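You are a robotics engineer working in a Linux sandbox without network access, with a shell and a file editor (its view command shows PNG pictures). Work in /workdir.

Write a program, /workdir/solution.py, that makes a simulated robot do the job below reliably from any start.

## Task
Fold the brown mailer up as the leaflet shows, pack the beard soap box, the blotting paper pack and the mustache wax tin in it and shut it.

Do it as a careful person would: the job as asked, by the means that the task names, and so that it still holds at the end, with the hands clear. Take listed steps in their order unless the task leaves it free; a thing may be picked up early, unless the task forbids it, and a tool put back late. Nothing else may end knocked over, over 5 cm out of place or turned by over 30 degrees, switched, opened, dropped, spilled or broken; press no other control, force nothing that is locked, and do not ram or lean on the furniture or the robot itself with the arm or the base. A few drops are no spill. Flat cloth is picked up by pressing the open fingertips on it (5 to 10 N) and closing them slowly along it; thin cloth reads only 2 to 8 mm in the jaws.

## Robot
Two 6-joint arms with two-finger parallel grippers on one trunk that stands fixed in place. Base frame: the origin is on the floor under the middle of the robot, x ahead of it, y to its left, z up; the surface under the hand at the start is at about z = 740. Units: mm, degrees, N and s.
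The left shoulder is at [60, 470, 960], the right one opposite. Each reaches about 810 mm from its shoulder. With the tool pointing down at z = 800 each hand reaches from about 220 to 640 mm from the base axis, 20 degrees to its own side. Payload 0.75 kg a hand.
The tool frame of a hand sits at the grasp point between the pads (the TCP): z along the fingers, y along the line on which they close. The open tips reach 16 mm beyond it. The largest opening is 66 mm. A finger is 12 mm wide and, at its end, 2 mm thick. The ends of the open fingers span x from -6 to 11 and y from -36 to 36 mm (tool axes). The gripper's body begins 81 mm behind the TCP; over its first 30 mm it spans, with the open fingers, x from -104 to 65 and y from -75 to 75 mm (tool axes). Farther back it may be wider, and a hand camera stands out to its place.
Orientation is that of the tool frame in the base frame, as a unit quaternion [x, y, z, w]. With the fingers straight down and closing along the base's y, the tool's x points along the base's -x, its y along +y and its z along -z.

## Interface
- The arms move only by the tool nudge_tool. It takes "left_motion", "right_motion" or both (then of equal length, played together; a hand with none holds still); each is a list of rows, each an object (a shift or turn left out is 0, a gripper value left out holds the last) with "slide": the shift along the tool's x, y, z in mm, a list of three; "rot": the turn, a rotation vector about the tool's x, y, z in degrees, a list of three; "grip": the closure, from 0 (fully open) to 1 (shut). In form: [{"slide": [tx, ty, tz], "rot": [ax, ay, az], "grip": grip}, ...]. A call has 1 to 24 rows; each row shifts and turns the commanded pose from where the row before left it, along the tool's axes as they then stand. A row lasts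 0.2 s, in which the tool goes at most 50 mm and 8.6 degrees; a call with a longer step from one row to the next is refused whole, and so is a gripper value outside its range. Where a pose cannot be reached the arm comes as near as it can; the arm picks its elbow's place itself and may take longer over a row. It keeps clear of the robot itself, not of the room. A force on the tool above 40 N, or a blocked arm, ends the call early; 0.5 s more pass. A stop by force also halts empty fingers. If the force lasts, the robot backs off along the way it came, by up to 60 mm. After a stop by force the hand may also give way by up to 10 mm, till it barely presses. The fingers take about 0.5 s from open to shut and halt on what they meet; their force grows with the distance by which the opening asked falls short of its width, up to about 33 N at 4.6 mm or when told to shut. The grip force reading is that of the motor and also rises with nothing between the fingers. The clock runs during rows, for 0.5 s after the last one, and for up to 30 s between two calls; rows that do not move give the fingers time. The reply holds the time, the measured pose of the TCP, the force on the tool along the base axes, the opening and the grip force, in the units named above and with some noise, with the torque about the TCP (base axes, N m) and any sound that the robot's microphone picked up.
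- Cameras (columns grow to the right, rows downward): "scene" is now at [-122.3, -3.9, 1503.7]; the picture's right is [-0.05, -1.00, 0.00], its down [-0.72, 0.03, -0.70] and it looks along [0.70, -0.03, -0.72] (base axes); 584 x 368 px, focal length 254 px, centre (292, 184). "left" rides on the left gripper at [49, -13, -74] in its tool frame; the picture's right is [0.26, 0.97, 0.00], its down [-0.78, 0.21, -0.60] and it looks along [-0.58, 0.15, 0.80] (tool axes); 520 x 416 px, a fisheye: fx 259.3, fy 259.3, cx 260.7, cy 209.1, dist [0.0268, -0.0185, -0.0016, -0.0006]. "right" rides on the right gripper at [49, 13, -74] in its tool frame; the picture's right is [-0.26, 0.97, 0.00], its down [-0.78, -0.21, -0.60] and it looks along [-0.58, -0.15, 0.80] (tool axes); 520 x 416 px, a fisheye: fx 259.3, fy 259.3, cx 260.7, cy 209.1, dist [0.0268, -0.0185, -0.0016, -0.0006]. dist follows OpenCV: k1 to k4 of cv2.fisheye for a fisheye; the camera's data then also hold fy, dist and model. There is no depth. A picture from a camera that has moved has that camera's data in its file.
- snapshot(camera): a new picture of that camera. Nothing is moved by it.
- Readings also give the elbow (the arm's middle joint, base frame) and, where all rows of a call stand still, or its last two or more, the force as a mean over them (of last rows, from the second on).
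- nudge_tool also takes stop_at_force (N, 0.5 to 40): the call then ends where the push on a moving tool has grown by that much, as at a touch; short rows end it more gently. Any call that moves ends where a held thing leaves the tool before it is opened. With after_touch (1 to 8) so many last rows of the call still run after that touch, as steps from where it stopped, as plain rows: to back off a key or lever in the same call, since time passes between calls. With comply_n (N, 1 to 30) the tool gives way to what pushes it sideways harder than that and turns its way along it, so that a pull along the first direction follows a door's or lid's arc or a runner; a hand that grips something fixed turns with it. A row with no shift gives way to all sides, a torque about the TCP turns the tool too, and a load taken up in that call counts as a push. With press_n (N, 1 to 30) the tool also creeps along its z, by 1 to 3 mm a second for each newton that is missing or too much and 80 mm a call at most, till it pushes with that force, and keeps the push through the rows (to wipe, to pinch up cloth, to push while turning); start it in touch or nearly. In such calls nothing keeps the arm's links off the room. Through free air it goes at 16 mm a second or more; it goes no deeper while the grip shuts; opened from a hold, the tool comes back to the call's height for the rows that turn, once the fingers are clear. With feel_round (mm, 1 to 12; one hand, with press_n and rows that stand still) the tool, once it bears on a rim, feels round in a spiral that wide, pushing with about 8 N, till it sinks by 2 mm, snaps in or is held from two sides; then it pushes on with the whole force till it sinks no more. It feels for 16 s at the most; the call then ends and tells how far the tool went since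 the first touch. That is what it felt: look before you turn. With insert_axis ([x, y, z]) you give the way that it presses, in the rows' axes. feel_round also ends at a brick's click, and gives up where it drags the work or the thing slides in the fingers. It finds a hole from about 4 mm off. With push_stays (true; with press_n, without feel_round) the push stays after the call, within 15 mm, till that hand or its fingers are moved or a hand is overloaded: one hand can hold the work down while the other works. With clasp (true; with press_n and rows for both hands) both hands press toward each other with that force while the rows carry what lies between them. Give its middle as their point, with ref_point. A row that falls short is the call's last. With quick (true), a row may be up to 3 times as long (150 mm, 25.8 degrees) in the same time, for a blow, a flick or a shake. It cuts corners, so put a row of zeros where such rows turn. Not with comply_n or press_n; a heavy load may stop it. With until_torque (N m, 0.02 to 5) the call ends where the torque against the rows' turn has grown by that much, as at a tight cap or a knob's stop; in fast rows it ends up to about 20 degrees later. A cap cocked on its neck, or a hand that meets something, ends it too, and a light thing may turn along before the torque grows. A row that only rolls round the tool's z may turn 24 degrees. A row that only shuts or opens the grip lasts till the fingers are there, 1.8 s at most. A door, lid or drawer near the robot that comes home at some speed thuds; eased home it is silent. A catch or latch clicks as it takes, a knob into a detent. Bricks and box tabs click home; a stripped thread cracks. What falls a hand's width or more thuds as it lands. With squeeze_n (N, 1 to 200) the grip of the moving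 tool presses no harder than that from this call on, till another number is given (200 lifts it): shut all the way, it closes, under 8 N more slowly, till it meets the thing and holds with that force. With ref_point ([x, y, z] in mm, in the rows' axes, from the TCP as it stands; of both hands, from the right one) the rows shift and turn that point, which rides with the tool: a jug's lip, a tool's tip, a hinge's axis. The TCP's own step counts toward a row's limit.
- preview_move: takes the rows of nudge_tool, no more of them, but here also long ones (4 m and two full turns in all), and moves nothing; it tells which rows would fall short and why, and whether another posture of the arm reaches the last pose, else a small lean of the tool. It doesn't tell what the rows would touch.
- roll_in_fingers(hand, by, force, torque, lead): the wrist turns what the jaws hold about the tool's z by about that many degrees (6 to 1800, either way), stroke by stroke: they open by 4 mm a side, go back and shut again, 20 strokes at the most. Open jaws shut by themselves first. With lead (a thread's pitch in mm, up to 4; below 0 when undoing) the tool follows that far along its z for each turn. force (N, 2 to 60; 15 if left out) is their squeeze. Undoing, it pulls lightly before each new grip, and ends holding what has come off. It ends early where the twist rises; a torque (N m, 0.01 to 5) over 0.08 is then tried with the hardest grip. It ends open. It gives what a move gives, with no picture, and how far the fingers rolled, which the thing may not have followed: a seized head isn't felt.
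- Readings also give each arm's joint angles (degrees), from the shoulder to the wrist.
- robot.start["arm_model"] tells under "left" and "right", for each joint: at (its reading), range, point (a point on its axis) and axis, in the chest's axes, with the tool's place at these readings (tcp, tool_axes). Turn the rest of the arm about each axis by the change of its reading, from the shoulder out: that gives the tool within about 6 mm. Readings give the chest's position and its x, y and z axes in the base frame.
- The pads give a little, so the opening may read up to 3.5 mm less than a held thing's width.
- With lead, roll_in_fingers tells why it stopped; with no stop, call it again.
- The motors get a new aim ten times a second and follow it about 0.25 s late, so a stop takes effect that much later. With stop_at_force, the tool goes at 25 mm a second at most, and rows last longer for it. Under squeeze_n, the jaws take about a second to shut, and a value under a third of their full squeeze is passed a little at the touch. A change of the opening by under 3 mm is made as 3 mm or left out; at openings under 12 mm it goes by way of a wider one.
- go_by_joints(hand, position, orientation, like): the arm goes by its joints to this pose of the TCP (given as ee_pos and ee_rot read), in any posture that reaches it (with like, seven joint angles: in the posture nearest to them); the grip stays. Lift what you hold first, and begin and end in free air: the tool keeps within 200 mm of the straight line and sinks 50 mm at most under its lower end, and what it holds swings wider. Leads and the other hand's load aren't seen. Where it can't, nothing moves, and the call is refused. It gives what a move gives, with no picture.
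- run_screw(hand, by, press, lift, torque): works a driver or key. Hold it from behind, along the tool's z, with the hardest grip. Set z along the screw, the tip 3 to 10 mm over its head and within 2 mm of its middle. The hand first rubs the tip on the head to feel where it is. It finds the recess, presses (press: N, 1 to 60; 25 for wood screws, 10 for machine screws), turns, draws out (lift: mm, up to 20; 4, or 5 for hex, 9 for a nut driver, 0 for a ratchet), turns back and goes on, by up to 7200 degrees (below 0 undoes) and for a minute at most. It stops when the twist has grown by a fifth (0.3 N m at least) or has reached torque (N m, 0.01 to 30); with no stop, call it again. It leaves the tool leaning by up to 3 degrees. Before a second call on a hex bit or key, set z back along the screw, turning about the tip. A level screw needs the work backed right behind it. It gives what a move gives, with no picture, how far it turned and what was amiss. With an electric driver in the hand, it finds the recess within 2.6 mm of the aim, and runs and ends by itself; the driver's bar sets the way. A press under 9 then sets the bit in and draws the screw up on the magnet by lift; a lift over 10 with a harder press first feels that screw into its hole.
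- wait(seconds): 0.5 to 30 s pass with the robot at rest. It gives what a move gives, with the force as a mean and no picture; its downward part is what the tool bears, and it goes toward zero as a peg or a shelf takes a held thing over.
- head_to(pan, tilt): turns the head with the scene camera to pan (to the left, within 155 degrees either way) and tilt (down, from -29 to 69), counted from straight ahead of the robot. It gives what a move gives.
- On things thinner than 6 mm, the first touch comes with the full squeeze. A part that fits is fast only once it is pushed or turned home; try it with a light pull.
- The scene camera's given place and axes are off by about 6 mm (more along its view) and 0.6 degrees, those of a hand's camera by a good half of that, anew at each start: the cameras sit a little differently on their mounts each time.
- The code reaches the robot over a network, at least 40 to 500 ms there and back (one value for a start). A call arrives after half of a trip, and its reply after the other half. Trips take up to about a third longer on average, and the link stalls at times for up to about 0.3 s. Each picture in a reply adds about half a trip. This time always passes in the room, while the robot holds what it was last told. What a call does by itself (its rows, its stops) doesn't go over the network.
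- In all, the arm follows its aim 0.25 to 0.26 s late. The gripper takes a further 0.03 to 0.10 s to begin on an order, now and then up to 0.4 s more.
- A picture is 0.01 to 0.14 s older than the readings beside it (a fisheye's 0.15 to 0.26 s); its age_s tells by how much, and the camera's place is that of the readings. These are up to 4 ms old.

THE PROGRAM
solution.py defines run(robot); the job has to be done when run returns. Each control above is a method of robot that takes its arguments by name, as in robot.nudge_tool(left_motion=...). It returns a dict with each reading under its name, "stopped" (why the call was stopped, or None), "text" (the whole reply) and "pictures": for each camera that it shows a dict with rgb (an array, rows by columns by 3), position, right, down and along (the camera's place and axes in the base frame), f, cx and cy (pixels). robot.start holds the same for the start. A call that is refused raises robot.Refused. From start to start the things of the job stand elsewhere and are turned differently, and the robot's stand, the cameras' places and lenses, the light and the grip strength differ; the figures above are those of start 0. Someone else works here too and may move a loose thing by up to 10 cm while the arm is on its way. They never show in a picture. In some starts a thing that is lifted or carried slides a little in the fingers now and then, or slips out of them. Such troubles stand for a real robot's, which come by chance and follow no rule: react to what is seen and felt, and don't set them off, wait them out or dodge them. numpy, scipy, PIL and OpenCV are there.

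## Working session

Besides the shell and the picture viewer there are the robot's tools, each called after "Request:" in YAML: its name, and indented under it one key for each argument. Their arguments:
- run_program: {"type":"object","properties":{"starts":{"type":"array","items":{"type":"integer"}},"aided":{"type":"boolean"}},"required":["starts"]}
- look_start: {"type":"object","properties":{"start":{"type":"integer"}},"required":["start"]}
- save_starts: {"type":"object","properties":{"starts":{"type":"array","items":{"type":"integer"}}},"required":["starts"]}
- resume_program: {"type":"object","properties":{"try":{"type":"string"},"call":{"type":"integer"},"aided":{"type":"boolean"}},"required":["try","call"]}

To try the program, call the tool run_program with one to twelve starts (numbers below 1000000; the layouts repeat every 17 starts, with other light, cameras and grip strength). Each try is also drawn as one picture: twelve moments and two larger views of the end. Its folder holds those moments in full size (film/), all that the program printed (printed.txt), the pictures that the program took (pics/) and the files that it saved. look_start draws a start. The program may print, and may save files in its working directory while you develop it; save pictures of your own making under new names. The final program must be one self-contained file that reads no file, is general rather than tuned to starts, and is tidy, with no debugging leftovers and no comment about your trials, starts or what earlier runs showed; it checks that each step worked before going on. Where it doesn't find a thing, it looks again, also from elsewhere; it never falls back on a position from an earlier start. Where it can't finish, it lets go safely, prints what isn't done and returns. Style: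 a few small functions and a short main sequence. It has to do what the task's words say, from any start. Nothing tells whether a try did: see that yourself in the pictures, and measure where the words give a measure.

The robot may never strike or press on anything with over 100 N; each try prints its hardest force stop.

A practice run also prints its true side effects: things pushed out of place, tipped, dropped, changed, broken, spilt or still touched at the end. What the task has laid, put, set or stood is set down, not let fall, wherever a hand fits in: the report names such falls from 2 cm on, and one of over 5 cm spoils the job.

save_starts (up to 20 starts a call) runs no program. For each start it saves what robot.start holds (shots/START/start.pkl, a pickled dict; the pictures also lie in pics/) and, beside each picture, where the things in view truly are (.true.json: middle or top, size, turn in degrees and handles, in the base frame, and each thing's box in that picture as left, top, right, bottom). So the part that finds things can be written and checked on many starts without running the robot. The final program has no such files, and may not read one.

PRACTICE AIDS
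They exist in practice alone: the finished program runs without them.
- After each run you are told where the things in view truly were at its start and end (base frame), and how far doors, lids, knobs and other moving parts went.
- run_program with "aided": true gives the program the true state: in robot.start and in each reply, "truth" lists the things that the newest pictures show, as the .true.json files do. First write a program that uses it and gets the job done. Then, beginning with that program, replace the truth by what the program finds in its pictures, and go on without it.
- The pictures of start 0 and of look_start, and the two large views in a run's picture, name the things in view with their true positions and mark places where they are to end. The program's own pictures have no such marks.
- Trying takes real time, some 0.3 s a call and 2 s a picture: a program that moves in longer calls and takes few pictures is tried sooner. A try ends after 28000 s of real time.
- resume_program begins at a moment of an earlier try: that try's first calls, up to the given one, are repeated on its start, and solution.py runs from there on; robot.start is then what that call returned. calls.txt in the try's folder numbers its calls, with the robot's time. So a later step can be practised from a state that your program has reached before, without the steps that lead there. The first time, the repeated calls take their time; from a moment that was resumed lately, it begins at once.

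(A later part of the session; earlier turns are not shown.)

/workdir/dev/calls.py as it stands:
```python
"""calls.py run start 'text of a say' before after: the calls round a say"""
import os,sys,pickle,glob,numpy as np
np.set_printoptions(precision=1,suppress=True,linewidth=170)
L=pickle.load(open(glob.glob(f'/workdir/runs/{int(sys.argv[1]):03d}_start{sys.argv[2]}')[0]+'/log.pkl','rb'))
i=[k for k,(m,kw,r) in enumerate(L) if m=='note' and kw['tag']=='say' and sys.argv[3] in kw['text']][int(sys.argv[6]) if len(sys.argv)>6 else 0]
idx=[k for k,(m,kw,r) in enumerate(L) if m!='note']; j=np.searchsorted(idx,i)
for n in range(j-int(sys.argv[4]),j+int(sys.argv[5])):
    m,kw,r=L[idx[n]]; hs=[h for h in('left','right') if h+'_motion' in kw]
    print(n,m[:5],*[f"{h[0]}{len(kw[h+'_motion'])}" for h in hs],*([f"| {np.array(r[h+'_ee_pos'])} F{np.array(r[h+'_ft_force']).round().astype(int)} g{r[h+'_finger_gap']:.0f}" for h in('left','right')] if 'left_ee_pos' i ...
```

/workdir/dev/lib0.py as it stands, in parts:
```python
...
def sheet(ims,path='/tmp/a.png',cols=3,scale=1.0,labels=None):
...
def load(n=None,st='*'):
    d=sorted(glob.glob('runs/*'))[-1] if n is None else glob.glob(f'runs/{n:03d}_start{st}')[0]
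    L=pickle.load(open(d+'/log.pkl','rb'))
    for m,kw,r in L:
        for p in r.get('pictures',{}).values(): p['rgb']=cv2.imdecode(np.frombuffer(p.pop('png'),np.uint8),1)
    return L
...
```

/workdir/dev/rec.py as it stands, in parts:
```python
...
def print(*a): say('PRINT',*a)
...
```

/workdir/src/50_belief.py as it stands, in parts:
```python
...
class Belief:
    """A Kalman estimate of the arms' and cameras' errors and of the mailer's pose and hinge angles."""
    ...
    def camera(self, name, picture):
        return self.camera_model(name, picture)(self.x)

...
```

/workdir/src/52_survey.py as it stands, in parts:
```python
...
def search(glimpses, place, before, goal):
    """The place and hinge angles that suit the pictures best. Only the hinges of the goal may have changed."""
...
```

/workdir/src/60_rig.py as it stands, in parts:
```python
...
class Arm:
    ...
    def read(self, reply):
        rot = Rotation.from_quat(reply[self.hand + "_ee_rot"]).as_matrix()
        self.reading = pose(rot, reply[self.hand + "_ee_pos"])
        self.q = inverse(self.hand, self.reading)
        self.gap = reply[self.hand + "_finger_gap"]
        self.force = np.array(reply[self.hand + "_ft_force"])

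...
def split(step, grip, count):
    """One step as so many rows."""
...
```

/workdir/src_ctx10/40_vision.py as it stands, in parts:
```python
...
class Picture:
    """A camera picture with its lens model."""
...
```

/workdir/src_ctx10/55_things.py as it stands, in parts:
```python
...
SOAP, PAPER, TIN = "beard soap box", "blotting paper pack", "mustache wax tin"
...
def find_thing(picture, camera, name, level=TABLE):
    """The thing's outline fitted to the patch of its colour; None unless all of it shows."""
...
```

```bash
cd /workdir && dev/seg 56 56 'fold in the left ears' 'rolled left' | head -90
```

```text
[59] T fold in the left ears
[61] shares 0.78 0.67 err [ 1.1 -2.6  0.5]
[62] 0 0 -0 94 76 90 80 | want [ -8 192   3] off [-1.9  6.6 -0.7] gap 66 F [-6  6  7] [ 2  3 22]
[62] 0 0 -0 94 76 90 80 | want [ -8 192   3] off [-1.9  0.5 -0.2] gap 66 F [-2  4  6] [ 1  1 21]
[62] 0 0 -0 94 76 90 80 | want [ -8 192   3] off [-1.4 -0.  -0.2] gap 66 F [-3 12  6] [ 0 -5 21]
[62] -0 15 19 94 76 90 80 | want [ -8 186  36] off [ 0.9 -3.7  2.7] gap 66 F [-1 11  1] [ 1 -5 21]
[62] 0 -1 6 94 76 90 80 | want [ -8 198  13] off [-2.1  0.4 -2.3] gap 66 F [1 0 1] [ 0  4 20]
[62] 0 -1 6 94 76 90 80 | want [ -8 192   3] off [ 0.7  3.2 -0.5] gap 66 F [1 3 4] [-1  1 20]
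[62] 0 -1 6 94 76 90 80 | want [ -8 192   3] off [-2.  -1.3 -0.2] gap 66 F [-1  2  2] [ 1  0 21]
[62] 0 -0 6 94 76 90 80 | want [ -8 192   3] off [-1. -2.  0.] gap 66 F [-4 14  9] [ 1 -3 20]
[62] 33 14 39 94 76 92 80 | want [ -8 131  95] off [-3.7 -7.8  3.7] gap 66 F [-1  4  1] [ 0 -2 22]
[62] 90 11 35 94 91 90 80 | want [ -8  42 109] off [-2.5 -2.5  0.8] gap 26 F [-3  5  1] [ 0 -1 22]
[62] 49 1 20 94 - 90 80 | want [ -8 192 139] off [-0.6 -0.5  0.7] gap 25 F [ 2 -3  0] [ 0  2 21]
[65] shares 0.88 0.68 0.83 err [ 1.  -1.9  0.1] left back ear 91(76) left top 1(9) left inner 20(13)
[65] T raise the left wall
[67] shares 0.79 0.65 err [ 0.9 -2.6  0.5] left back ear 91(76) left top 1(9) left inner 20(13)
[67] - 1 20 94 91 90 80 | want [114 122 112] off [-0.5  0.7 -0.6] gap 0 F [-3  1  1] [ 1  0 21]
[67] - 1 20 94 91 90 80 | want [ 96 122 119] off [ 0.7 -0.1 -0.7] gap 0 F [ 4 -1 -2] [ 0  0 21]
[67] - 1 20 94 91 90 84 | want [ 81 122 123] off [ 0.   0.5 -0.9] gap 0 F [ 4 -1 -2] [ 0  0 22]
[67] 48 1 20 94 91 90 87 | want [ 72 122 125] off [ 0.1 -0.6  0.6] gap 0 F [-3  1  1] [ 0  1 21]
[67] T squared left
[67] 52 4 25 94 91 90 87 | want [ -8 188  95] off [-0.1 -2.2 -0.2] gap 66 F [-2  3  2] [ 1  1 22]
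[67] 72 3 23 94 91 90 87 | want [ -8 149 110] off [-1.9 -2.7 -0.1] gap 66 F [-2  3  0] [ 1  2 22]
[67] 90 3 23 94 91 90 87 | want [ -8 108 111] off [-3.1 -1.8 -1. ] gap 66 F [-2  4  0] [ 2  2 22]
[67] 90 9 32 94 91 90 87 | want [ -8 120  80] off [-5.2 -7.9  3. ] gap 66 F [1 0 5] [ 1 -1 22]
[67] 90 15 44 94 91 90 87 | want [ -8 114  77] off [-5.5 -6.5 -0.7] gap 66 F [-1  3  5] [-1 -1 19]
[67] 90 20 53 94 91 90 87 | want [ -8 109  74] off [-5.4 -5.  -1.4] gap 66 F [-1  3  4] [ 0 -1 20]
[67] 90 20 75 94 91 90 87 | want [ -8 105  67] off [-5.2 -2.  -3.5] gap 66 F [-4  2  4] [ 1  1 21]
[67] 90 20 96 94 91 90 87 | want [ -8 102  59] off [-4.8 -0.7 -4.1] gap 66 F [-1  3  4] [ 2  2 20]
[67] 90 18 105 94 91 90 87 | want [-8 99 51] off [-5.  -1.5 -2.7] gap 66 F [-1  2  3] [ 1  2 20]
[67] 88 17 114 94 91 90 87 | want [-8 91 36] off [-4.8 -3.4 -1.1] gap 66 F [-2  2  2] [ 2  3 20]
[67] 87 16 121 92 91 90 87 | want [-8 88 26] off [-4.7 -4.4  0.5] gap 62 F [-2  3  2] [ 2  4 19]
[67] 87 15 123 89 89 90 87 | want [-8 86 18] off [-5.8 -6.   1.6] gap 56 F [-2  1  2] [ 2  3 20]
[67] 88 15 128 89 89 90 87 | want [-8 86 10] off [-4.6 -5.5  2.3] gap 51 F [-3  1  2] [ 2  3 19]
[67] T rolled left
```

```bash
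cd /workdir && dev/seg 56 55 'squared left' 'rolled left' | head -90; dev/seg 56 54 'squared left' 'rolled left' | head -90; ls -d runs/*_start{5,22,39,56}; python3 dev/sum.py 51 39; cat src/30_model.py | head -60
```

```text
[67] T squared left
[67] 54 10 14 94 89 90 87 | want [ -8 188  95] off [-0.  -2.8  1.3] gap 66 F [-2  2  1] [ 0  1 20]
[67] 72 9 12 94 89 90 87 | want [ -8 149 110] off [-1.4 -1.9  0.1] gap 66 F [-2  3  1] [ 0  0 20]
[67] 90 11 14 94 90 90 87 | want [ -8 108 111] off [-1.4 -1.1 -0.2] gap 66 F [-3  2  0] [ 0 -1 19]
[67] 90 18 20 94 90 90 87 | want [ -8 120  80] off [-4.  -6.5  2.2] gap 66 F [1 0 5] [ 0 -2 17]
[67] 90 29 23 94 90 90 87 | want [ -8 114  77] off [-4.  -4.9 -0.7] gap 65 F [-1  4  4] [ 1 -2 16]
[67] 90 42 23 94 90 90 87 | want [ -8 109  74] off [-4.1 -3.9 -1.4] gap 66 F [-3  4  3] [ 0 -2 18]
[67] 90 61 23 94 90 90 87 | want [ -8 105  67] off [-4.3 -2.4 -2. ] gap 66 F [0 1 4] [ 0  0 18]
[67] 90 83 22 94 90 90 87 | want [ -8 102  59] off [-4.2 -2.1 -3.5] gap 66 F [-2  2  4] [ 0 -1 19]
[67] 90 93 20 94 90 90 87 | want [-8 99 51] off [-3.7 -3.  -1.8] gap 66 F [-2  2  4] [ 1  0 18]
[67] 90 99 24 94 90 90 87 | want [-8 91 36] off [-3.  -4.6  1.2] gap 66 F [-2  2  2] [ 0  0 19]
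[67] 90 99 33 94 90 90 87 | want [-8 88 26] off [-2.9 -5.7  1.9] gap 62 F [-1  2  3] [ 1  0 20]
[67] 90 99 42 93 90 90 87 | want [-8 86 18] off [-3.4 -6.1  2.2] gap 55 F [-2  1  2] [ 0 -1 20]
[67] 90 99 49 93 90 90 87 | want [-8 86 10] off [-3.3 -6.8  2.9] gap 50 F [-2  2  2] [ 0  0 20]
[67] T rolled left
[68] T squared left
[68] 53 12 14 93 89 90 88 | want [ -8 188  95] off [-0.7 -2.1  1.7] gap 66 F [-2  2  2] [-1 -1 18]
[68] 71 11 13 93 89 90 88 | want [ -8 149 110] off [-1.4 -0.6  0.2] gap 66 F [-2  2  1] [-2  0 18]
[68] 90 11 13 93 90 90 88 | want [ -8 108 111] off [-1.3 -0.3 -0.4] gap 66 F [-2  3  0] [-1 -1 18]
[68] 90 18 18 93 90 90 88 | want [ -8 120  80] off [-4.3 -5.8  2.3] gap 66 F [0 0 5] [-2 -5 19]
[68] 90 32 22 93 90 90 88 | want [ -8 114  77] off [-4.2 -5.4 -1.3] gap 66 F [-2  5  2] [-2 -6 20]
[68] 90 43 22 93 90 90 88 | want [ -8 109  74] off [-4.3 -3.4 -1.4] gap 66 F [-1  3  4] [-2 -4 20]
[68] 90 65 22 93 90 90 88 | want [ -8 105  67] off [-4.  -2.4 -3.1] gap 66 F [-2  2  3] [-1 -2 19]
[68] 90 85 21 93 90 90 88 | want [ -8 102  59] off [-4.4 -0.5 -3.2] gap 66 F [-2  2  4] [-1 -2 19]
[68] 90 96 19 93 90 90 88 | want [-8 99 51] off [-3.4 -1.1 -1.9] gap 66 F [-2  2  3] [ 0 -1 22]
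[68] 90 99 26 92 90 90 88 | want [-8 91 36] off [-2.3 -3.   1.2] gap 66 F [-1  1  4] [-1  0 21]
[68] 90 99 37 92 90 90 88 | want [-8 88 26] off [-1.9 -2.5  1.4] gap 62 F [-2  1  3] [-1  0 19]
[68] 90 99 44 92 90 90 88 | want [-8 86 18] off [-2.7 -3.7  1. ] gap 55 F [-2  2  2] [ 0  0 20]
[68] 90 99 52 92 90 90 88 | want [-8 86 10] off [-2.6 -4.5  2.5] gap 50 F [-2  1  3] [ 0  0 19]
[68] T rolled left
runs/044_start22
runs/050_start39
runs/051_start39
runs/056_start56
39 (L5): cal | **PRINT clear the bench: a move was stopped: stopped in row 4 (right hand): the held thing left the tool; the commanded pose is now the measured one** | clear | clear | bring:  (286,7,1) | lift: B32 lid7 | bring:  (366,9,1) | raise: F93 Lfe-38 Rfe-38 | raise: F81 B92 lid3 Lbe-25 Rbe-25 | fold: F90 B76 Rfe85 Rbe72 | fold: B82 Lfe96 Lbe88 | raise: Lo48 Lt8 Li11 | squared: B88 | rolled: Lo90 Lt99 Li51 | roll: Lt80 Li99 Lfe90 c2 | seat: Lt95 Li85 | raise: Ro49 Rt9 Ri10 Rbe89 | squared | rolled: Ro90 Rt99 Ri50 Rfe90 | roll: Rt80 Ri99 c2 | seat: Rt94 Ri86 | pack:  (-1,49,12) | pack:  (6,-46,11) | pack:  (3,-3,11) | fold: tuck65 | fold: lid-0 Lw93 | fold: Rw92 | shut: B91 lid91 tuck88 Lt92
# ---------------------------------------------------------------- the mailer's shape
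# The mailer's frame lies in the middle of its floor: u (x) toward the lid, v (y) to the left.

CARD = 2.8
FLOOR_U, FLOOR_V, WALL = 56.5, 93.3, 62.9
EAR_V, WING_V, LID = 89.9, 81.9, 109.6


def both_sides(half):
    return half + [(u, -v) for u, v in reversed(half)]


def flat_panels():
    """name: (parent, a point of the hinge, its axis, the outline in the flat blank)."""
    panels = {
        "floor": (None, (0, 0), (0, 1), [(-56.5, 93.3), (56.5, 93.3), (56.5, -93.3), (-56.5, -93.3)]),
        "front": ("floor", (-FLOOR_U, 0), (0, 1),
                  both_sides([(-109.4, 0.1), (-112.3, 7.1), (-119.4, 10), (-119.4, 89.9), (-56.5, 89.9)])),
        "back": ("floor", (FLOOR_U, 0), (0, -1), both_sides([(119.4, 89.9), (56.5, 89.9)])),
        "lid": ("back", (119.4, 0), (0, -1), both_sides([(229, 81.9), (119.4, 81.9)])),
        "tuck": ("lid", (229, 0), (0, -1),
                 both_sides([(286.5, 59), (284.5, 68), (278, 75), (268, 77.3), (229, 77.3)])),
    }
    ear = [(60, 89.9), (60.3, 138.5), (63.5, 142), (102, 142), (116, 117.5), (117.3, 89.9)]
    wing = [(121.5, 81.9), (125.3, 96), (135, 110), (150, 124), (168.5, 135.8), (204.5, 135.8), (224, 81.9)]
    for hand, s in SIDE.items():
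        for name, parent, v, outline in (
                ("outer", "floor", FLOOR_V, [(-58.3, 93.3), (-58.3, 156.2), (58.3, 156.2), (58.3, 93.3)]),
                ("top", hand + " outer", 156.2, [(-54.3, 156.2), (-54.3, 163.1), (54.3, 163.1), (54.3, 156.2)]),
                ("inner", hand + " top", 163.1, [(-54.2, 163.1), (-51.2, 225.3), (51.2, 225.3), (54.2, 163.1)]),
                ("front ear", "front", EAR_V, [(-a, b) for a, b in ear]),
                ("back ear", "back", EAR_V, ear),
                ("wing", "lid", WING_V, wing)):
            panels[f"{hand} {name}"] = (parent, (0, s * v), (s, 0), [(a, s * b) for a, b in outline])
    return panels


PANELS = flat_panels()
NAMES = list(PANELS)
HINGES = NAMES[1:]
CORNERS = [np.array([(u, v, 0) for u, v in PANELS[name][3]]) for name in NAMES]
SLOTS = [[(a * u, s * v) for u, v in ((18, 84.2), (42.3, 84.2), (42.3, 89), (18, 89))]
         for a in (1, -1) for s in (1, -1)]


def fold(angles):
    """The pose of each panel (flat coordinates to the mailer's frame) at these hinge angles."""
    poses = {"floor": np.eye(4)}
    for name in HINGES:
        parent, point, axis, _ = PANELS[name]
        rot, point = turn((*axis, 0), angles.get(name, 0)), np.array([*point, 0.0])
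        poses[name] = poses[parent] @ pose(rot, point - rot @ point)
    return poses


def panel_map():
    """The flat blank as a picture of panel numbers, a pixel to half a millimetre."""
    image = np.full((1000, 1200), 255, np.uint8)
    for k, outline in [(k, PANELS[n][3]) for k, n in enumerate(NAMES)] + [(255, s) for s in SLOTS]:
        cv2.fillPoly(image, [np.round((np.array(outline) + (300, 250)) * 16).astype(np.int32)], k, shift=3)ls: cannot access 'runs/*_start5': No such file or directory
```

```bash
cd /workdir && cat > /tmp/q.py <<'E'
import pickle,glob,re
for d in sorted(glob.glob('runs/05[0-6]_start*')):
    try: L=pickle.load(open(d+'/log.pkl','rb'))
    except: continue
    T=[kw['text'] for m,kw,r in L if m=='note' and kw['tag']=='say']
    for i,t in enumerate(T):
        if re.match(r'T raise the (left|right) wall',t):
            rows=[x for x in T[max(0,i-14):i] if '| want [ -8' in x or '| want [-8' in x]
            try:
                a=[x for x in rows if re.search(r'want \[ *-8 +1[23]\d +9\d',x)][-1]; b=[x for x in rows if re.search(r'want \[ *-8 +18\d +3\d',x)][-1]
                print(d[5:],t[12:17],b.split('|')[0].split()[:3],a.split('|')[0].split()[:3],re.search(r'off \[.*?\]',a).group(0),rows[-1].split()[:3])
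            except Exception as e: print(d,t,e)
E
python3 /tmp/q.py | tr -d "',"
```

```text
051_start31 left  [-0 16 19] [42 16 20] off [-4.8 -9.1  2.1] [- 8 9]
051_start31 right [-0 16 20] [43 14 19] off [-4.6 -9.7  2.2] [- 8 10]
051_start33 left  [-0 16 20] [42 16 20] off [ -3.4 -10.5   3. ] [- 8 10]
051_start33 right [1 19 15] [40 24 15] off [ -5.4 -10.    2.2] [- 13 5]
051_start38 left  [-0 16 19] [40 18 23] off [ -3.9 -10.1   3.3] [- 9 10]
051_start38 right [-0 15 21] [43 11 25] off [ -5.8 -10.3   2.2] [- 1 12]
051_start39 left  [-0 15 19] [39 18 24] off [-5.5 -8.3  3.3] [49 8 11]
051_start39 right [-0 16 20] [40 17 22] off [-5.  -8.8  1.2] [- 9 10]
051_start41 left  [0 20 15] [31 34 18] off [-3.7 -7.7  2.8] [- 16 6]
051_start41 right [-0 15 24] [39 13 29] off [-4.4 -9.5  2. ] [- 1 14]
051_start43 left  [-0 15 20] [42 16 21] off [ -3.2 -10.1   2.9] [- 8 10]
051_start43 right [-0 15 21] [43 12 26] off [ -5.8 -10.3   3.4] [- 1 14]
051_start44 left  [-0 16 18] [40 18 19] off [-4.6 -9.6  2.4] [- 9 8]
051_start44 right [-0 15 22] [41 12 28] off [ -4.6 -10.1   2.3] [- 1 12]
051_start46 left  [0 16 19] [41 16 20] off [-5.2 -9.9  2.3] [- 8 9]
051_start46 right [-0 15 22] [41 15 23] off [-4.7 -8.9  2.4] [- 4 10]
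056_start47 left  [-0 15 20] [44 14 20] off [ -3.9 -11.7   2.8] [- 8 10]
056_start47 right [0 15 26] [42 11 28] off [ -3.8 -11.5   1.9] [- 1 15]
056_start48 left  [-0 17 19] [38 20 22] off [-2.8 -9.5  2. ] [49 10 9]
056_start48 right [0 17 18] [42 16 18] off [-3.9 -9.8  2.6] [- 9 8]
056_start49 left  [-0 16 19] [43 14 19] off [ -4.2 -10.4   1.9] [- 8 10]
056_start49 right [-0 16 22] [40 17 24] off [-4.8 -9.6  1.7] [- 8 11]
056_start50 left  [0 20 17] [39 22 16] off [-3.5 -9.1  2.9] [48 10 6]
056_start50 right [3 15 15] [31 28 25] off [-4.8 -8.8  2.9] [- 13 11]
056_start51 left  [0 16 20] [41 16 19] off [-3.8 -7.9  2.9] [49 9 9]
056_start51 right [-0 15 22] [43 14 21] off [ -4.4 -10.6   3.6] [- 6 10]
056_start52 left  [2 16 15] [34 28 18] off [-3.9 -8.   2.9] [- 12 7]
056_start52 right [0 18 20] [43 16 18] off [ -4.9 -10.1   2.6] [- 8 9]
056_start53 left  [0 16 18] [42 16 19] off [-4.5 -9.2  1.9] [- 9 9]
056_start53 right [0 19 17] [39 23 18] off [-4.  -9.1  2.7] [- 11 7]
056_start54 left  [-0 15 21] [42 15 21] off [-6.7 -9.2  3.2] [- 9 10]
056_start54 right [0 17 19] [37 22 23] off [-4.  -8.5  2.2] [- 10 10]
056_start55 left  [-0 15 20] [40 17 23] off [-4.2 -9.4  2.3] [- 8 11]
056_start55 right [0 15 27] [42 11 27] off [ -5.7 -11.2   1.7] [- 1 14]
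056_start56 left  [-0 15 19] [33 14 39] off [-3.7 -7.8  3.7] [49 1 20]
```

```bash
cd /workdir && dev/ss 56 56 | awk '/T rolled left/{f=1} f' | cut -c1-170 | head -70; dev/seg 56 55 'rolled left' 'roll the left'
```

```text
[67] T rolled left
[67] 90 25 136 90 90 90 87 | want [-8 86 10] off [-6.5 -1.7 -5.8] gap 24 F [ 0  1 -4] [ 0  1 21]
[67] 90 30 133 90 90 90 87 | want [-8 86 10] off [-6.2 -1.3 -7.6] gap 23 F [ 0 -4 28] [ 2  5 18]
[67] 90 29 133 90 90 90 87 | want [-8 86 10] off [-4.6 -1.9 -6.9] gap 24 F [-1  0 -6] [ 1  2 19]
[67] 91 51 126 90 90 91 87 | want [-8 89 30] off [-0.6  2.2 -3.2] gap 9 F [ 1 -1  0] [ 0  2 20]
[67] 90 60 120 90 90 91 88 | want [-8 89 30] off [-3.3  3.8 -5.1] gap 8 F [ 7 -9 20] [ 3  5 16]
[67] 90 50 118 90 90 90 88 | want [-8 89 30] off [-3.8  4.1 -2.3] gap 24 F [ 0 -1 -3] [ 1  2 20]
[67] 90 57 123 90 90 90 88 | want [-8 89 20] off [-1.6  3.4 -1.6] gap 8 F [-2  3  2] [ 0  2 22]
[67] 90 60 119 90 90 90 88 | want [-8 89 20] off [-1.4  3.2 -2.1] gap 8 F [-1  1 34] [ 2  4 19]
[67] 90 52 118 90 90 90 88 | want [-8 89 20] off [-1.7  2.6 -1.7] gap 24 F [0 1 1] [ 0  1 20]
[67] 90 53 125 90 90 90 88 | want [-8 89 35] off [3.  1.3 3.1] gap 8 F [1 1 0] [ 1  0 20]
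[67] 90 59 120 90 90 90 88 | want [-8 89 35] off [3.2 1.6 2.4] gap 8 F [ 4 -4 23] [ 0  2 21]
[67] 88 46 107 89 89 90 88 | want [-8 89 35] off [ 4.  -2.5  6.1] gap 24 F [-1  1 -1] [ 1  2 19]
[70] shares 0.86 0.75 0.8 err [ 1.  -2.1  0.3] left back ear 89(76) left top 34(15) left inner 77(92) left outer 52(58)
[70] T roll the left wall
[72] shares 0.76 0.63 err [ 1.  -1.4  0.6] left back ear 89(76) left top 34(15) left inner 77(92)
[72] - 34 77 89 89 90 87 | want [115 122 111] off [-1.  -0.5 -0. ] gap 0 F [-3  2  1] [ 1  2 18]
[72] - 34 77 89 89 90 87 | want [ 97 122 119] off [ 0.2 -0.  -0.9] gap 0 F [ 4 -1 -2] [ 1  2 20]
[72] - 34 77 89 89 90 87 | want [ 82 122 123] off [-0.6 -0.5  0.8] gap 0 F [ 2  0 -1] [ 0  2 19]
[72] 52 34 77 - 89 90 88 | want [ 72 122 125] off [0.5 0.5 0.9] gap 0 F [ 1  1 -2] [ 0  2 18]
[72] T squared left
[72] 60 36 77 89 89 90 88 | want [ -8 165  38] off [ 0.1 -1.8  2.5] gap 66 F [-3  5  5] [ 0 -1 18]
[72] 76 35 77 89 89 90 88 | want [ -8 148  49] off [-1.4 -2.1 -1.2] gap 66 F [-1  3  1] [ 0 -2 18]
[72] 90 34 77 90 90 90 88 | want [ -8 128  53] off [-1.4  1.4 -1.4] gap 65 F [-3  6  1] [ 0 -2 18]
[72] 89 34 77 90 90 90 88 | want [ -8 128  64] off [-3.2  2.4 -5.5] gap 66 F [ 1  0 -2] [-1 -2 19]
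[72] 91 48 76 109 110 90 87 | want [ -8 102  59] off [ 6.4 18.   0.8] gap 64 F [-7 18 20] [-2 -6 20]
[72] 91 53 68 112 112 90 87 | want [-8 99 51] off [12.2 17.8  8.3] gap 63 F [-10  23  25] [-2 -7 23]
[72] PRINT roll the left wall: a move was stopped: stopped in row 3 (left hand): the force on the tool passed its limit at 40 N (the readings are from after the stop); th
[75] shares 0.84 0.78 0.72 err [ 1.  -2.4  0. ] left back ear 91(76) left top 34(-1) left inner 62(92) left outer 52(58)
[75] T roll the left wall
[77] shares 0.75 0.7 err [ 1.2 -1.3 -0.1] left back ear 91(76) left top 34(-1) left inner 62(92)
[77] - 34 62 94 91 90 87 | want [115 122 111] off [0.5 0.4 0.6] gap 0 F [-1  0 -1] [ 1  1 22]
[77] - 34 62 94 91 90 87 | want [ 97 122 119] off [-0.2 -0.4 -0.2] gap 0 F [ 4 -2 -2] [ 1  2 23]
[77] - 34 62 94 91 90 87 | want [ 82 122 123] off [ 0.8 -0.4 -0.7] gap 0 F [ 3 -2 -1] [ 2  1 22]
[77] 52 34 62 94 91 90 87 | want [ 72 122 125] off [ 0.4  0.1 -0.2] gap 0 F [ 4 -1 -2] [ 1  0 22]
[77] T squared left
[77] 59 34 63 94 91 90 88 | want [ -8 165  38] off [-1.5 -1.1  3.4] gap 66 F [-2  3  2] [ 1  0 19]
[77] 76 34 63 94 91 90 88 | want [ -8 148  49] off [-1.8 -2.1  0.4] gap 66 F [-3  2  0] [ 1  0 18]
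[77] 90 34 63 94 91 90 88 | want [ -8 128  53] off [-1.8  1.2 -0.4] gap 65 F [-4  7  3] [ 2  2 20]
[77] 89 34 63 94 91 90 88 | want [ -8 128  64] off [-3.3  1.7 -5.7] gap 66 F [ 1  0 -1] [ 1  1 22]
[77] 91 34 63 112 113 90 87 | want [ -8 102  59] off [ 6.8 17.6 -1. ] gap 63 F [-8 20 20] [ 0 -6 24]
[77] 91 38 63 114 114 90 87 | want [-8 99 51] off [12.  17.1  6.9] gap 63 F [-8 24 25] [-1 -8 26]
[77] PRINT roll the left wall: a move was stopped: stopped in row 3 (left hand): the force on the tool passed its limit at 42 N (the readings are from after the stop); th
[80] shares 0.76 0.68 0.66 err [ 1.5 -2.5  0.4] left back ear 91(76) left top 34(-11) left inner 63(92) left outer 20(28) right outer 23(0) right front ear 78(89)
[80] T roll the left wall
[80] ERR ['main:1871', 'job:1747', 'fold_up:1716', 'achieve:1688'] Unfinished('could not roll the left wall')
[67] T rolled left
[67] 90 80 87 90 90 90 87 | want [-8 86 10] off [-1.7 -2.6  2.9] gap 21 F [-5  8  9] [ 0 -1 18]
[67] SOUND heard: click, click
[67] 90 80 100 90 90 90 87 | want [-8 86 10] off [ 1.1  1.8 -2.5] gap 9 F [ 1  1 19] [ 1  0 19]
[67] 90 80 99 90 90 90 88 | want [-8 86 10] off [ 0.2 -0.1 -3.2] gap 24 F [ 1 -1  0] [-1 -2 20]
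[70] shares 0.9 0.85 0.8 err [ 1.6 -3.2  0.6] left inner 99(92) left top 80(59)
[70] T roll the left wall
```

```bash
cd /workdir && cat dev/lib.py | head -40; cat dev/pk.py | head -30; cat src/40_vision.py
```

```text
import glob,pickle,json,sys,os
for _f in sorted(glob.glob('/workdir/src/[0-8]*.py')): exec(compile(open(_f).read(),_f,'exec'))
sys.path.insert(0,'/workdir/dev')
from lib0 import sheet,load,pics
def overlay(p,edges=None,camera=None,angles=None,s=2):
    im=cv2.resize(p['rgb'],None,fx=s,fy=s,interpolation=cv2.INTER_CUBIC)
    if camera is not None:
        P=Picture(p); poses=fold(angles)
        for n in NAMES:
            o=np.array(PANELS[n][3],float); o=np.vstack([np.linspace(a,b,8) for a,b in zip(o,np.roll(o,-1,0))])
            c=apply(inv(camera)@poses[n],np.c_[o,np.zeros(len(o))]); q=(P.project(c)+.5)*s-.5
            if c[:,2].min()>5: cv2.polylines(im,[(q*4).astype(np.int32)],True,(0,120,255),1,cv2.LINE_AA,2)
    if edges is not None:
        for a,g,h in zip(edges['at'],edges['agree'],edges['hidden']):
            cv2.circle(im,tuple((((a+.5)*s-.5)*4).astype(int)),5,(0,255,0) if g else (120,120,120) if h else (255,0,0),-1,cv2.LINE_AA,2)
    return im
TRUE=np.load('/workdir/dev/true_poses.npy')
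def mpose(x,y,yaw): return pose(rz(yaw),[x,y,TABLE+CARD/2])
def true_pose(st): x,y,a=TRUE[st%17]; return mpose(x,y,a+90)
def rpose(r,h): return pose(Rotation.from_quat(r[h+'_ee_rot']).as_matrix(),r[h+'_ee_pos'])
def plot(series,path='/tmp/a.png',cols=3,size=(420,300)):
    """series: list of (title,[(x,y),...])"""
    ims=[]
    for title,cs in series:
        im=np.full((size[1],size[0],3),255,np.uint8); X=np.concatenate([c[0] for c in cs]); Y=np.concatenate([c[1] for c in cs])
        x0,x1,y0,y1=X.min(),X.max()+1e-9,Y.min(),Y.max()+1e-9
        f=lambda x,y:(int(45+(x-x0)/(x1-x0)*(size[0]-60)),int(size[1]-25-(y-y0)/(y1-y0)*(size[1]-55)))
        for t in np.linspace(0,1,5):
            x,y=x0+t*(x1-x0),y0+t*(y1-y0); cv2.line(im,f(x,y0),f(x,y1),(225,225,225)); cv2.line(im,f(x0,y),f(x1,y),(225,225,225))
            cv2.putText(im,f'{x:.3g}',(f(x,y0)[0]-15,size[1]-8),0,.35,(0,0,0)); cv2.putText(im,f'{y:.3g}',(2,f(x0,y)[1]),0,.35,(0,0,0))
        for (x,y),col in zip(cs,[(0,0,200),(200,0,0),(0,150,0),(200,120,0),(150,0,150),(0,150,150)]*3):
            pts=[f(a,b) for a,b in zip(x,y)]; cv2.polylines(im,[np.array(pts)],False,col,1,cv2.LINE_AA)
            for p in pts: cv2.circle(im,p,2,col,-1)
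        ims.append(im)
    sheet(ims,path,cols,labels=[s[0] for s in series])
def surveys(run,st):
    """the logged surveys: note, pictures, the label of the state that follows"""
    L=load(run,st); out=[]; T={}
    short=lambda n:n[13:].replace('lid wing','wing').replace('wall top','top').replace(' wall','').replace(' flap','')
    for i,(m,kw,r) in enumerate(L):
exec(open('/workdir/dev/lib.py').read())
np.set_printoptions(precision=0,suppress=True)
for a in sys.argv[1:]:
  run=int(a.split('/')[0])
  for st in map(int,a.split('/')[1].split(',')):
    S=surveys(run,st)
    for i,(k,P,lab) in enumerate(S):
        if not lab.startswith('pack the blot') or len(P)<3: continue
        B=Belief(); B.x,B.cov=k['x'].copy(),k['cov'].copy(); pics_={c:Picture(p) for c,p in zip(k['names'],P)}; interpret(B,pics_,{})
        T=inv(box_at(k['true'])); out=[]
        for n in SIZE:
            true=apply(T,k['things'][n]['centre'])[:2]; o=n[:2]
            for c in ('left','right','scene'):
                cam=B.camera(c,pics_[c]); t=find_thing(pics_[c],cam,n,TABLE+CARD)
                ps=[apply(inv(B.box()),p)[:2]-true for p,_,_ in patches(pics_[c],cam,n,TABLE+CARD)]
                o+=f" {c[0]}:"+(f"{apply(inv(B.box()),t.place)[:2]-true}" if t else f"~{ps[0]}" if ps else '-')
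            out.append(o)
        print(st,*out,sep=' | ')
# ---------------------------------------------------------------- pictures

class Picture:
    """A camera picture with its lens model."""

    def __init__(self, data):
        axes = np.array([data["right"], data["down"], data["along"]]).T
        self.pose = pose(Rotation.from_matrix(axes).as_matrix(), data["position"])
        self.focal = np.array([data["f"], data.get("fy", data["f"])])
        self.centre = np.array([data["cx"], data["cy"]])
        self.dist = data.get("dist") if data.get("model") == "fisheye" else None
        self.rgb = cv2.GaussianBlur(data["rgb"].astype(np.float32), (0, 0), 0.6)
        soft = cv2.GaussianBlur(self.rgb, (0, 0), 0.8) + 4
        self.warmth = np.log(soft[..., 0] / soft[..., 2])
        self.light = soft.max(2)
        self.white = np.percentile(self.light, 90)
        self.dark = self.light < 0.36 * self.white
        tint = np.log(soft[..., ::2] / soft[..., 1:2]) @ (1, 1j)
        self.tint = tint - np.mean(tint[self.light >= 0.98 * self.white])

    def bent(self, angle):
        return angle * np.polyval([*self.dist[::-1], 1], angle * angle)

    def project(self, points):
        """Pixels of points given in the camera's frame."""
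        if self.dist is None:
            scale = 1 / np.maximum(points[..., 2], 1e-3)
        else:
            r = np.hypot(points[..., 0], points[..., 1]) + 1e-9
            scale = self.bent(np.minimum(np.arctan2(r, points[..., 2]), 1.5)) / r
        return self.centre + self.focal * points[..., :2] * scale[..., None]

    def rays(self, pixels):
        xy = (np.asarray(pixels, float) - self.centre) / self.focal
        if self.dist is None:
            return unit(np.concatenate([xy, np.ones_like(xy[..., :1])], -1))
        r = np.linalg.norm(xy, axis=-1, keepdims=True) + 1e-9
        angle = np.minimum(r, 1.4)
        for _ in range(5):
            angle = np.minimum(angle + r - self.bent(angle), 1.5)
        return np.concatenate([xy / r * np.sin(angle), np.cos(angle)], -1)

    def coloured(self, hue, strength=0.09):
        """The pixels of a hue: a direction in the plane of log(red / green) and log(blue / green)."""
        tint = self.tint * np.exp(-1j * np.radians(hue))
        return (tint.real > strength) & (np.abs(tint.imag) < 0.5 * tint.real) & (self.light > 0.15 * self.white)

    def inside(self, pixels, margin=4):
        size = np.array(self.dark.shape[::-1])
        return np.all((pixels > margin) & (pixels < size - 1 - margin), -1)


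def sample(image, pixels):
    return map_coordinates(image, [pixels[..., 1], pixels[..., 0]], order=1, mode="nearest", output=np.float32)


def profiles(image, pixels, normals, offsets, spread=1.0):
    """The image along each normal, averaged over three parallel lines."""
    line = pixels[:, None] + normals[:, None] * offsets[None, :, None]
    along = (normals[:, ::-1] * (1, -1))[:, None] * spread
    return sum(sample(image, line + k * along) for k in (-1, 0, 1)) / 3


def best_peak(score, offsets, reach):
    """The offset and height of each row's best local maximum, nearer ones preferred."""
    peak = np.zeros_like(score, bool)
    peak[:, 1:-1] = (score[:, 1:-1] >= score[:, :-2]) & (score[:, 1:-1] > score[:, 2:])
    peak &= np.abs(offsets) <= reach
    k = np.argmax(np.where(peak, score * (1 - 0.5 * (offsets / reach) ** 2), -1), 1).clip(1, len(offsets) - 2)
    rows = np.arange(len(score))
    a, b, c = score[rows, k - 1], score[rows, k], score[rows, k + 1]
    shift = np.clip(0.5 * (c - a) / np.maximum(2 * b - a - c, 1e-9), -0.5, 0.5)
    return offsets[k] + shift * (offsets[1] - offsets[0]), np.where(peak[rows, k], b, 0)


def visible_edges(picture, camera, angles):
    """The edge samples that the camera (its pose in the mailer's frame) should see."""
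    poses = fold(angles)
    to_camera = np.array([inv(camera) @ poses[n] for n in NAMES])[EDGE_PANEL]
    rot, shift = to_camera[:, :3, :3], to_camera[:, :3, 3]

    def pixels(points):
        return picture.project(np.einsum("nij,nj->ni", rot, points) + shift)

    eye = -np.einsum("nji,nj->ni", rot, shift) - EDGE_POINT
    face = np.sign(eye[:, 2:]) * UP * CARD / 2
    flat = np.array([abs(angles.get(n, 0)) < 12 and "top" not in n and "inner" not in n for n in NAMES])
    crease = (EDGE_BEYOND < EDGE_PANEL) & flat[EDGE_PANEL]
    cut_seen = (np.sum(eye * EDGE_OUT, 1) > 0) & ~crease
    points = EDGE_POINT + np.where(cut_seen[:, None], -face, face)
    at = pixels(points)
    tangent = unit(pixels(points + np.cross(UP, EDGE_OUT)) - at)
    normals = tangent[:, ::-1] * (1, -1)
    inner = pixels(EDGE_POINT + face - 2 * EDGE_OUT)
    normals *= np.sign(np.sum(normals * (at - inner), 1))[:, None]
    own, beyond, farther = (cast(poses, camera[:3, 3], picture.rays(p) @ camera[:3, :3].T)
                            for p in (inner, at + 1.5 * normals, at + 4 * normals))
    slant = np.abs(unit(eye)[:, 2])
    seen = picture.inside(at) & (own == EDGE_PANEL) & (slant > 0.12)
    rim = ~crease & (beyond == 255) & ((farther == 255) | (EDGE_PANEL == 0))
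    keep = seen & (rim | crease & (eye[:, 2] > 0) & (slant > 0.3))
    width = np.linalg.norm(pixels(points + 4 * EDGE_OUT) - at, axis=1)
    return dict(panel=EDGE_PANEL[keep], point=points[keep], at=at[keep], normal=normals[keep],
                crease=crease[keep], width=width[keep])


def match_edges(picture, edges, reach):
    """Where the picture shows each edge sample: its offset along the normal, and a weight."""
    at, normals, crease = edges["at"], edges["normal"], edges["crease"]
    offsets = np.arange(-reach - 1, reach + 1.1, 0.5)

    def line(image, shift, spread=1.0):
        return profiles(image, at + normals * np.reshape(shift, (-1, 1)), normals, offsets, spread)

    blue, green = picture.rgb[..., 2], picture.rgb[..., 1]
    inner, outer = line(picture.warmth, -3.5), line(picture.warmth, 2.0)
    clear = (line(picture.light, -4) > 0.3 * picture.white) & (line(picture.light, 2.5) > 0.36 * picture.white)
    step = (line(blue, 0.75) - line(blue, -0.75)) / picture.white * (inner - outer > 0.12) * clear
    width = np.clip(edges["width"], 2, 12)
    left, middle, right = line(green, -width, 3), (line(green, -width / 4, 3) + line(green, width / 4, 3)) / 2, line(green, width, 3)
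    ridge = ((np.minimum(left, right) + (left + right) / 2) / 2 - middle) / (middle + 1)
    ridge *= (middle > 0.33 * picture.white) & (np.abs(left - right) < 0.15 * middle) & (ridge < 0.25)
    found, height = best_peak(np.where(crease[:, None], ridge, step), offsets, reach)
    weight = np.where(crease, (height > 0.03) * np.minimum(1.0, 3 / width), height > 0.04)
    return found, weight


def fit_mailer(picture, predict, mean, cov, reaches=(20, 12, 7, 4, 3)):
    """Fit the unknowns x of predict(x) -> (camera pose, hinge angles) to the mailer's edges.

    Returns x, its covariance, the edge samples and which of them agree."""
    x, prior = np.array(mean, float), np.linalg.inv(cov)
    for reach in reaches:
        edges = visible_edges(picture, *predict(x))
        found, weight = match_edges(picture, edges, reach)

        def offsets(x):
            camera, angles = predict(x)
            poses = fold(angles)
            t = np.array([inv(camera) @ poses[n] for n in NAMES])[edges["panel"]]
            at = picture.project(np.einsum("nij,nj->ni", t[:, :3, :3], edges["point"]) + t[:, :3, 3])
            return np.sum((at - edges["at"]) * edges["normal"], 1)

        start, dx = offsets(x), np.zeros(len(x))
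        slope = np.array([(offsets(x + d) - start) / 0.01 for d in np.eye(len(x)) * 0.01]).T
        for scale in np.geomspace(reach, max(reach / 5, 0.8), 6):
            miss = found - slope @ dx
            w = (weight / (1 + (miss / scale) ** 2)) ** 2 / max(2.0, scale) ** 2
            information = slope.T @ (slope * w[:, None]) + prior
            dx = np.linalg.solve(information, slope.T @ (w * found) - prior @ (x - mean))
        x = x + dx
    edges["miss"] = found - slope @ dx
    edges["agree"] = (weight > 0) & (np.abs(edges["miss"]) < 1.5)
    edges["hidden"] = sample(picture.dark.astype(np.float32), edges["at"] + 2 * edges["normal"]) > 0
    return x, np.linalg.inv(information), edges
```

```bash
cd /workdir && cat dev/lib0.py | head -40; cat > /tmp/q.py <<'E'
exec(open('/workdir/dev/lib.py').read())
np.set_printoptions(precision=0,suppress=True)
L=load(56,51)
ix=[i for i,(m,kw,r) in enumerate(L) if m=='note' and kw['tag']=='say' and 'pack the blotting paper pack: the' in kw['text']]
ck=[kw for m,kw,r in L[:ix[0]] if m=='note' and kw['tag']=='checkpoint'][-1]
st=pickle.loads(ck['state']); B=Belief(); B.x,B.cov=st['x'],st['cov']
ims=[]
for i in ix[:2]:
  sn=[(kw['camera'],r) for m,kw,r in L[:i] if m=='snapshot'][-3:]
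  for c,r in sn:
    p=r['pictures'][c]; p['rgb']=cv2.imdecode(np.frombuffer(p['png'],np.uint8),1); P=Picture(p)
    t=find_thing(P,B.camera(c,P),PAPER); tr=[x for x in r['truth'] if x['name']==PAPER]
    print(c,t and (t.place,t.heading,t.size,t.miss),tr and (tr[0]['centre'],tr[0]['yaw'],tr[0]['tilt'])); ims.append(p['rgb'])
sheet(ims[:3],'/tmp/a.png',3)
E
python3 /tmp/q.py
```

```text
import numpy as np, pickle, json, cv2
from scipy.spatial.transform import Rotation as Rot
def ray(p,u,v):
    x=(u-p['cx'])/p['f']; y=(v-p['cy'])/p.get('fy',p['f'])
    if p.get('model')=='fisheye':
        x,y=cv2.fisheye.undistortPoints(np.array([[[x,y]]],float),np.eye(3),np.array(p['dist'],float))[0,0]
    return np.array(p['along'])+x*np.array(p['right'])+y*np.array(p['down'])
def hit(p,u,v,z=740):
    r=ray(p,u,v); o=np.array(p['position']); return o+r*(z-o[2])/r[2]
def sheet(ims,path='/tmp/a.png',cols=3,scale=1.0,labels=None):
    ims=[cv2.resize(i,None,fx=scale,fy=scale,interpolation=cv2.INTER_CUBIC if scale>1 else cv2.INTER_AREA) for i in ims]
    H=max(i.shape[0] for i in ims); W=max(i.shape[1] for i in ims)
    rows=(len(ims)+cols-1)//cols
    m=np.zeros((H*rows,W*cols,3),np.uint8)
    for j,i in enumerate(ims):
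        i=np.ascontiguousarray(i).copy()
        cv2.putText(i,str(labels[j] if labels else j),(5,18),0,0.55,(255,0,0),2)
        m[(j//cols)*H:(j//cols)*H+i.shape[0],(j%cols)*W:(j%cols)*W+i.shape[1]]=i
    cv2.imwrite(path,m[:,:,::-1])
def campose(p):
    R=np.array([p['right'],p['down'],p['along']]).T
    U,_,V=np.linalg.svd(R)
    T=np.eye(4); T[:3,:3]=U@V; T[:3,3]=p['position']; return T
def proj(p,Pc):
    if p.get('model')=='fisheye':
        r=np.hypot(Pc[...,0],Pc[...,1])+1e-9; th=np.arctan2(r,Pc[...,2]); k=p['dist']; t2=th*th
        d=th*(1+t2*(k[0]+t2*(k[1]+t2*(k[2]+t2*k[3]))))/r
    else: d=1/np.maximum(Pc[...,2],1e-6)
    return np.stack([p['cx']+p['f']*d*Pc[...,0],p['cy']+p.get('fy',p['f'])*d*Pc[...,1]],-1)
def mframe(x,y,yaw,z=740):
    T=np.eye(4); T[:3,:3]=Rot.from_euler('z',yaw+90,degrees=True).as_matrix(); T[:3,3]=[x,y,z]; return T
def rectify(p,Tmc,z=3,s=2,U=(-140,300),V=(-245,245)):
    u=np.arange(U[1],U[0],-1/s); v=np.arange(V[1],V[0],-1/s)
    uu,vv=np.meshgrid(u,v,indexing='ij')
    P=np.stack([uu,vv,np.full_like(uu,z)],-1)
    Pc=(P-Tmc[:3,3])@Tmc[:3,:3]
    px=proj(p,Pc).astype(np.float32)
    return cv2.remap(p['rgb'],px[...,0],px[...,1],cv2.INTER_CUBIC)
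def grid(im,s=2,U=(-140,300),V=(-245,245),step=50):
    im=im.copy()Traceback (most recent call last):
  File "/tmp/q.py", line 11, in <module>
    p=r['pictures'][c]; p['rgb']=cv2.imdecode(np.frombuffer(p['png'],np.uint8),1); P=Picture(p)
                                                            ~^^^^^^^
KeyError: 'png'
```

```bash
cd /workdir && sed -i "s/p\['rgb'\]=cv2.imdecode(np.frombuffer(p\['png'\],np.uint8),1); //" /tmp/q.py && python3 /tmp/q.py
```

```text
right None ([549.0, 369.0, 749.0], 121.0, 0)
scene (array([554., 376., 740.]), np.float64(84.8146837788351), (62, 38, 18), np.float64(0.7893912461933209)) ([549.0, 369.0, 749.0], 121.0, 0)
left (array([549., 374., 740.]), np.float64(121.09893311965554), (62, 38, 18), np.float64(0.4705919139721531)) ([549.0, 369.0, 749.0], 121.0, 0)
right None ([549.0, 369.0, 749.0], 121.0, 0)
scene (array([555., 378., 740.]), np.float64(83.83873127797222), (62, 38, 18), np.float64(0.7504125269110665)) ([549.0, 369.0, 749.0], 121.0, 0)
left (array([549., 374., 740.]), np.float64(121.30827273785597), (62, 38, 18), np.float64(0.45586899480272075)) ([549.0, 369.0, 749.0], 121.0, 0)
```

```bash
cd /workdir && W="front wall" python3 dev/calls.py 56 48 'a move was stopped' 12 2 | cut -c1-200; echo;  W="front wall" python3 dev/calls.py 56 53 'a move was stopped' 8 2 | cut -c1-200; echo;  W="back wall" python3 dev/calls.py 56 51 'a move was stopped' 8 2 | cut -c1-200
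```

```text
319 nudge l3 | [271.5  36.5 760. ] F[ 0 -1  1] g66 | [374.5  -4.  752.7] F[ 0  1 22] g0   box [363.0, 10.0, 741.0] 0.0 t0 front wall 0.1
320 nudge l1 | [271.6  36.5 759.5] F[0 0 1] g66 | [374.5  -4.  752.7] F[ 0  1 23] g0   box [363.0, 10.0, 741.0] 0.0 t0 front wall 0.1
321 nudge l1 | [271.6  36.6 759. ] F[0 0 1] g66 | [374.5  -4.  752.7] F[ 0  0 23] g0   box [363.0, 10.0, 741.0] 0.0 t0 front wall 0.1
322 nudge l1 | [271.6  36.7 758.5] F[1 0 1] g66 | [374.5  -4.  752.7] F[ 0  2 23] g0   box [363.0, 10.0, 741.0] 0.0 t0 front wall 0.1
323 nudge l1 | [271.6  36.8 757.9] F[0 1 3] g66 | [374.6  -4.  752.7] F[ 1  1 21] g0   box [363.0, 10.0, 741.0] 0.0 t0 front wall 0.1
324 nudge l1 | [271.6  36.8 757.9] F[-1  0  5] g66 | [374.6  -4.  752.7] F[ 0  2 21] g0   box [363.0, 10.0, 741.0] 0.0 t0 front wall 0.1
325 nudge l3 r3 | [276.   34.4 758.1] F[-2  4  1] g66 | [374.5  -4.1 752.8] F[ 4  6 20] g0   box [363.0, 10.0, 741.0] 0.0 t0 front wall 0.1
326 nudge l1 | [276.1  34.3 758. ] F[-2  4  3] g66 | [374.5  -4.2 752.8] F[ 3  5 20] g0   box [363.0, 10.0, 741.0] 0.0 t0 front wall 0.0
327 nudge l1 r1 | [276.2  34.3 758. ] F[-3  2  4] g66 | [374.5  -4.2 752.8] F[ 4  6 22] g0   box [363.0, 10.0, 741.0] 0.0 t0 front wall 0.0
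328 nudge l3 r3 | [276.1  33.4 758.6] F[-13   4   9] g66 | [374.5  -4.4 752.7] F[11  8 19] g0   box [363.0, 10.0, 741.0] 0.0 t0 front wall 0.1
329 nudge l1 | [276.2  33.3 758.6] F[-13   3   2] g66 | [374.5  -4.5 752.7] F[10  8 20] g0   box [363.0, 10.0, 741.0] 0.0 t0 front wall 0.1
330 nudge l12 r12 | [278.1  33.9 758.5] F[ 0  1 -1] g66 | [372.3  -3.9 753.9] F[-2  0  1] g0 stopped in row 2 (right hand):  box [366.0, 11.0, 742.0] 0.0 t0 front wall 0.2
331 nudge l1 | [278.   33.9 758.5] F[0 0 1] g66 | [372.4  -3.9 753.9] F[0 0 0] g0   box [366.0, 11.0, 741.0] 0.0 t0 front wall 0.2
332 nudge l10 | [272.9  34.2 857.7] F[ 0  0 -2] g66 | [372.7  -3.9 753.9] F[0 1 0] g0   box [366.0, 11.0, 741.0] 0.0 t0 front wall 0.2

354 nudge l1 | [270.3  28.9 765. ] F[-2  3  2] g66 | [384.9  -5.6 755.9] F[-2 -2 23] g0   box [368.0, 6.0, 741.0] 1.0 t0 front wall 9.2
355 nudge l1 | [270.4  28.8 765. ] F[0 2 1] g66 | [384.9  -5.5 755.9] F[-2 -2 21] g0   box [368.0, 6.0, 741.0] 1.0 t0 front wall 9.2
356 nudge l1 | [270.5  28.9 763.8] F[-1  3  1] g66 | [384.9  -5.6 755.9] F[-1 -2 22] g0   box [368.0, 6.0, 741.0] 1.0 t0 front wall 9.2
357 nudge l1 | [270.5  28.8 763.8] F[-2  4  4] g66 | [384.9  -5.6 755.9] F[-2 -2 22] g0   box [368.0, 6.0, 741.0] 1.0 t0 front wall 9.2
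358 nudge l3 r3 | [270.7  28.7 763.8] F[-2  3  2] g66 | [384.8  -5.5 756. ] F[ 2  3 20] g0   box [368.0, 6.0, 741.0] 1.0 t0 front wall 9.2
359 nudge l1 r1 | [276.9  31.  763.8] F[-3  4  2] g66 | [384.9  -5.6 756. ] F[ 2  0 20] g0   box [368.0, 6.0, 741.0] 1.0 t0 front wall 9.2
360 nudge l1 | [276.9  30.8 763.7] F[-1  2  4] g66 | [384.9  -5.7 756. ] F[ 2  2 21] g0   box [368.0, 6.0, 741.0] 1.0 t0 front wall 9.1
361 nudge l3 r3 | [277.9  31.  764.1] F[-2  1  2] g66 | [383.4  -4.7 757.3] F[0 0 1] g0 stopped in row 3 (right hand):  box [368.0, 8.0, 742.0] 0.0 t0 front wall 9.6
362 nudge l1 | [277.8  31.  764.2] F[0 0 0] g66 | [383.5  -4.8 757.2] F[0 0 0] g0   box [368.0, 8.0, 742.0] 0.0 t0 front wall 9.6
363 nudge l10 | [271.9  32.1 861.3] F[ 0  0 -2] g66 | [383.6  -4.9 757.1] F[0 0 0] g0   box [368.0, 8.0, 741.0] 0.0 t0 front wall 9.9

177 nudge l1 | [459.1 116.4 758.4] F[ 2 -3  0] g66 | [263.6  14.2 757.5] F[ 0  0 18] g0   box [280.0, 11.0, 741.0] 3.0 t0 back wall 0.6
178 nudge l1 | [458.6 117.1 758.5] F[ 1 -1  0] g66 | [263.6  14.2 757.5] F[ 0 -1 18] g0   box [280.0, 11.0, 741.0] 3.0 t0 back wall 0.6
179 nudge l1 | [458.5 117.2 758.4] F[ 4 -4  6] g66 | [263.6  14.2 757.5] F[ 0  2 17] g0   box [280.0, 11.0, 741.0] 3.0 t0 back wall 0.6
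180 nudge l1 r1 | [458.3 117.2 758.5] F[ 5 -1  7] g66 | [263.6  14.2 757.5] F[-2  2 16] g0   box [280.0, 11.0, 741.0] 3.0 t0 back wall 0.6
181 nudge l1 | [457.6 117.4 758.6] F[4 1 0] g66 | [263.5  14.1 757.5] F[-3 -1 19] g0   box [280.0, 11.0, 741.0] 3.0 t0 back wall 0.6
182 nudge l1 | [457.7 117.4 758.4] F[ 6 -2  4] g66 | [263.5  14.2 757.4] F[-1 -2 20] g0   box [280.0, 11.0, 741.0] 3.0 t0 back wall 0.6
183 nudge l2 r2 | [457.9 116.9 758.7] F[10  4  4] g66 | [263.4  14.2 757.2] F[-6 -4 20] g0   box [280.0, 11.0, 741.0] 3.0 t0 back wall 0.6
184 nudge l22 r22 | [457.1 116.  759.1] F[ 2 -1  0] g66 | [264.3  15.6 759.2] F[0 0 0] g0 stopped in row 4 (right hand):  box [279.0, 9.0, 742.0] 3.0 t0 back wall 0.2
185 nudge l1 | [457.1 116.1 759. ] F[0 1 0] g66 | [264.2  15.6 759.1] F[1 0 0] g0   box [279.0, 9.0, 742.0] 3.0 t0 back wall 0.2
186 nudge l10 | [460.7 121.1 856.3] F[ 1  0 -3] g66 | [264.1  15.4 759. ] F[0 0 0] g0   box [279.0, 9.0, 742.0] 3.0 t0 back wall 0.2
```

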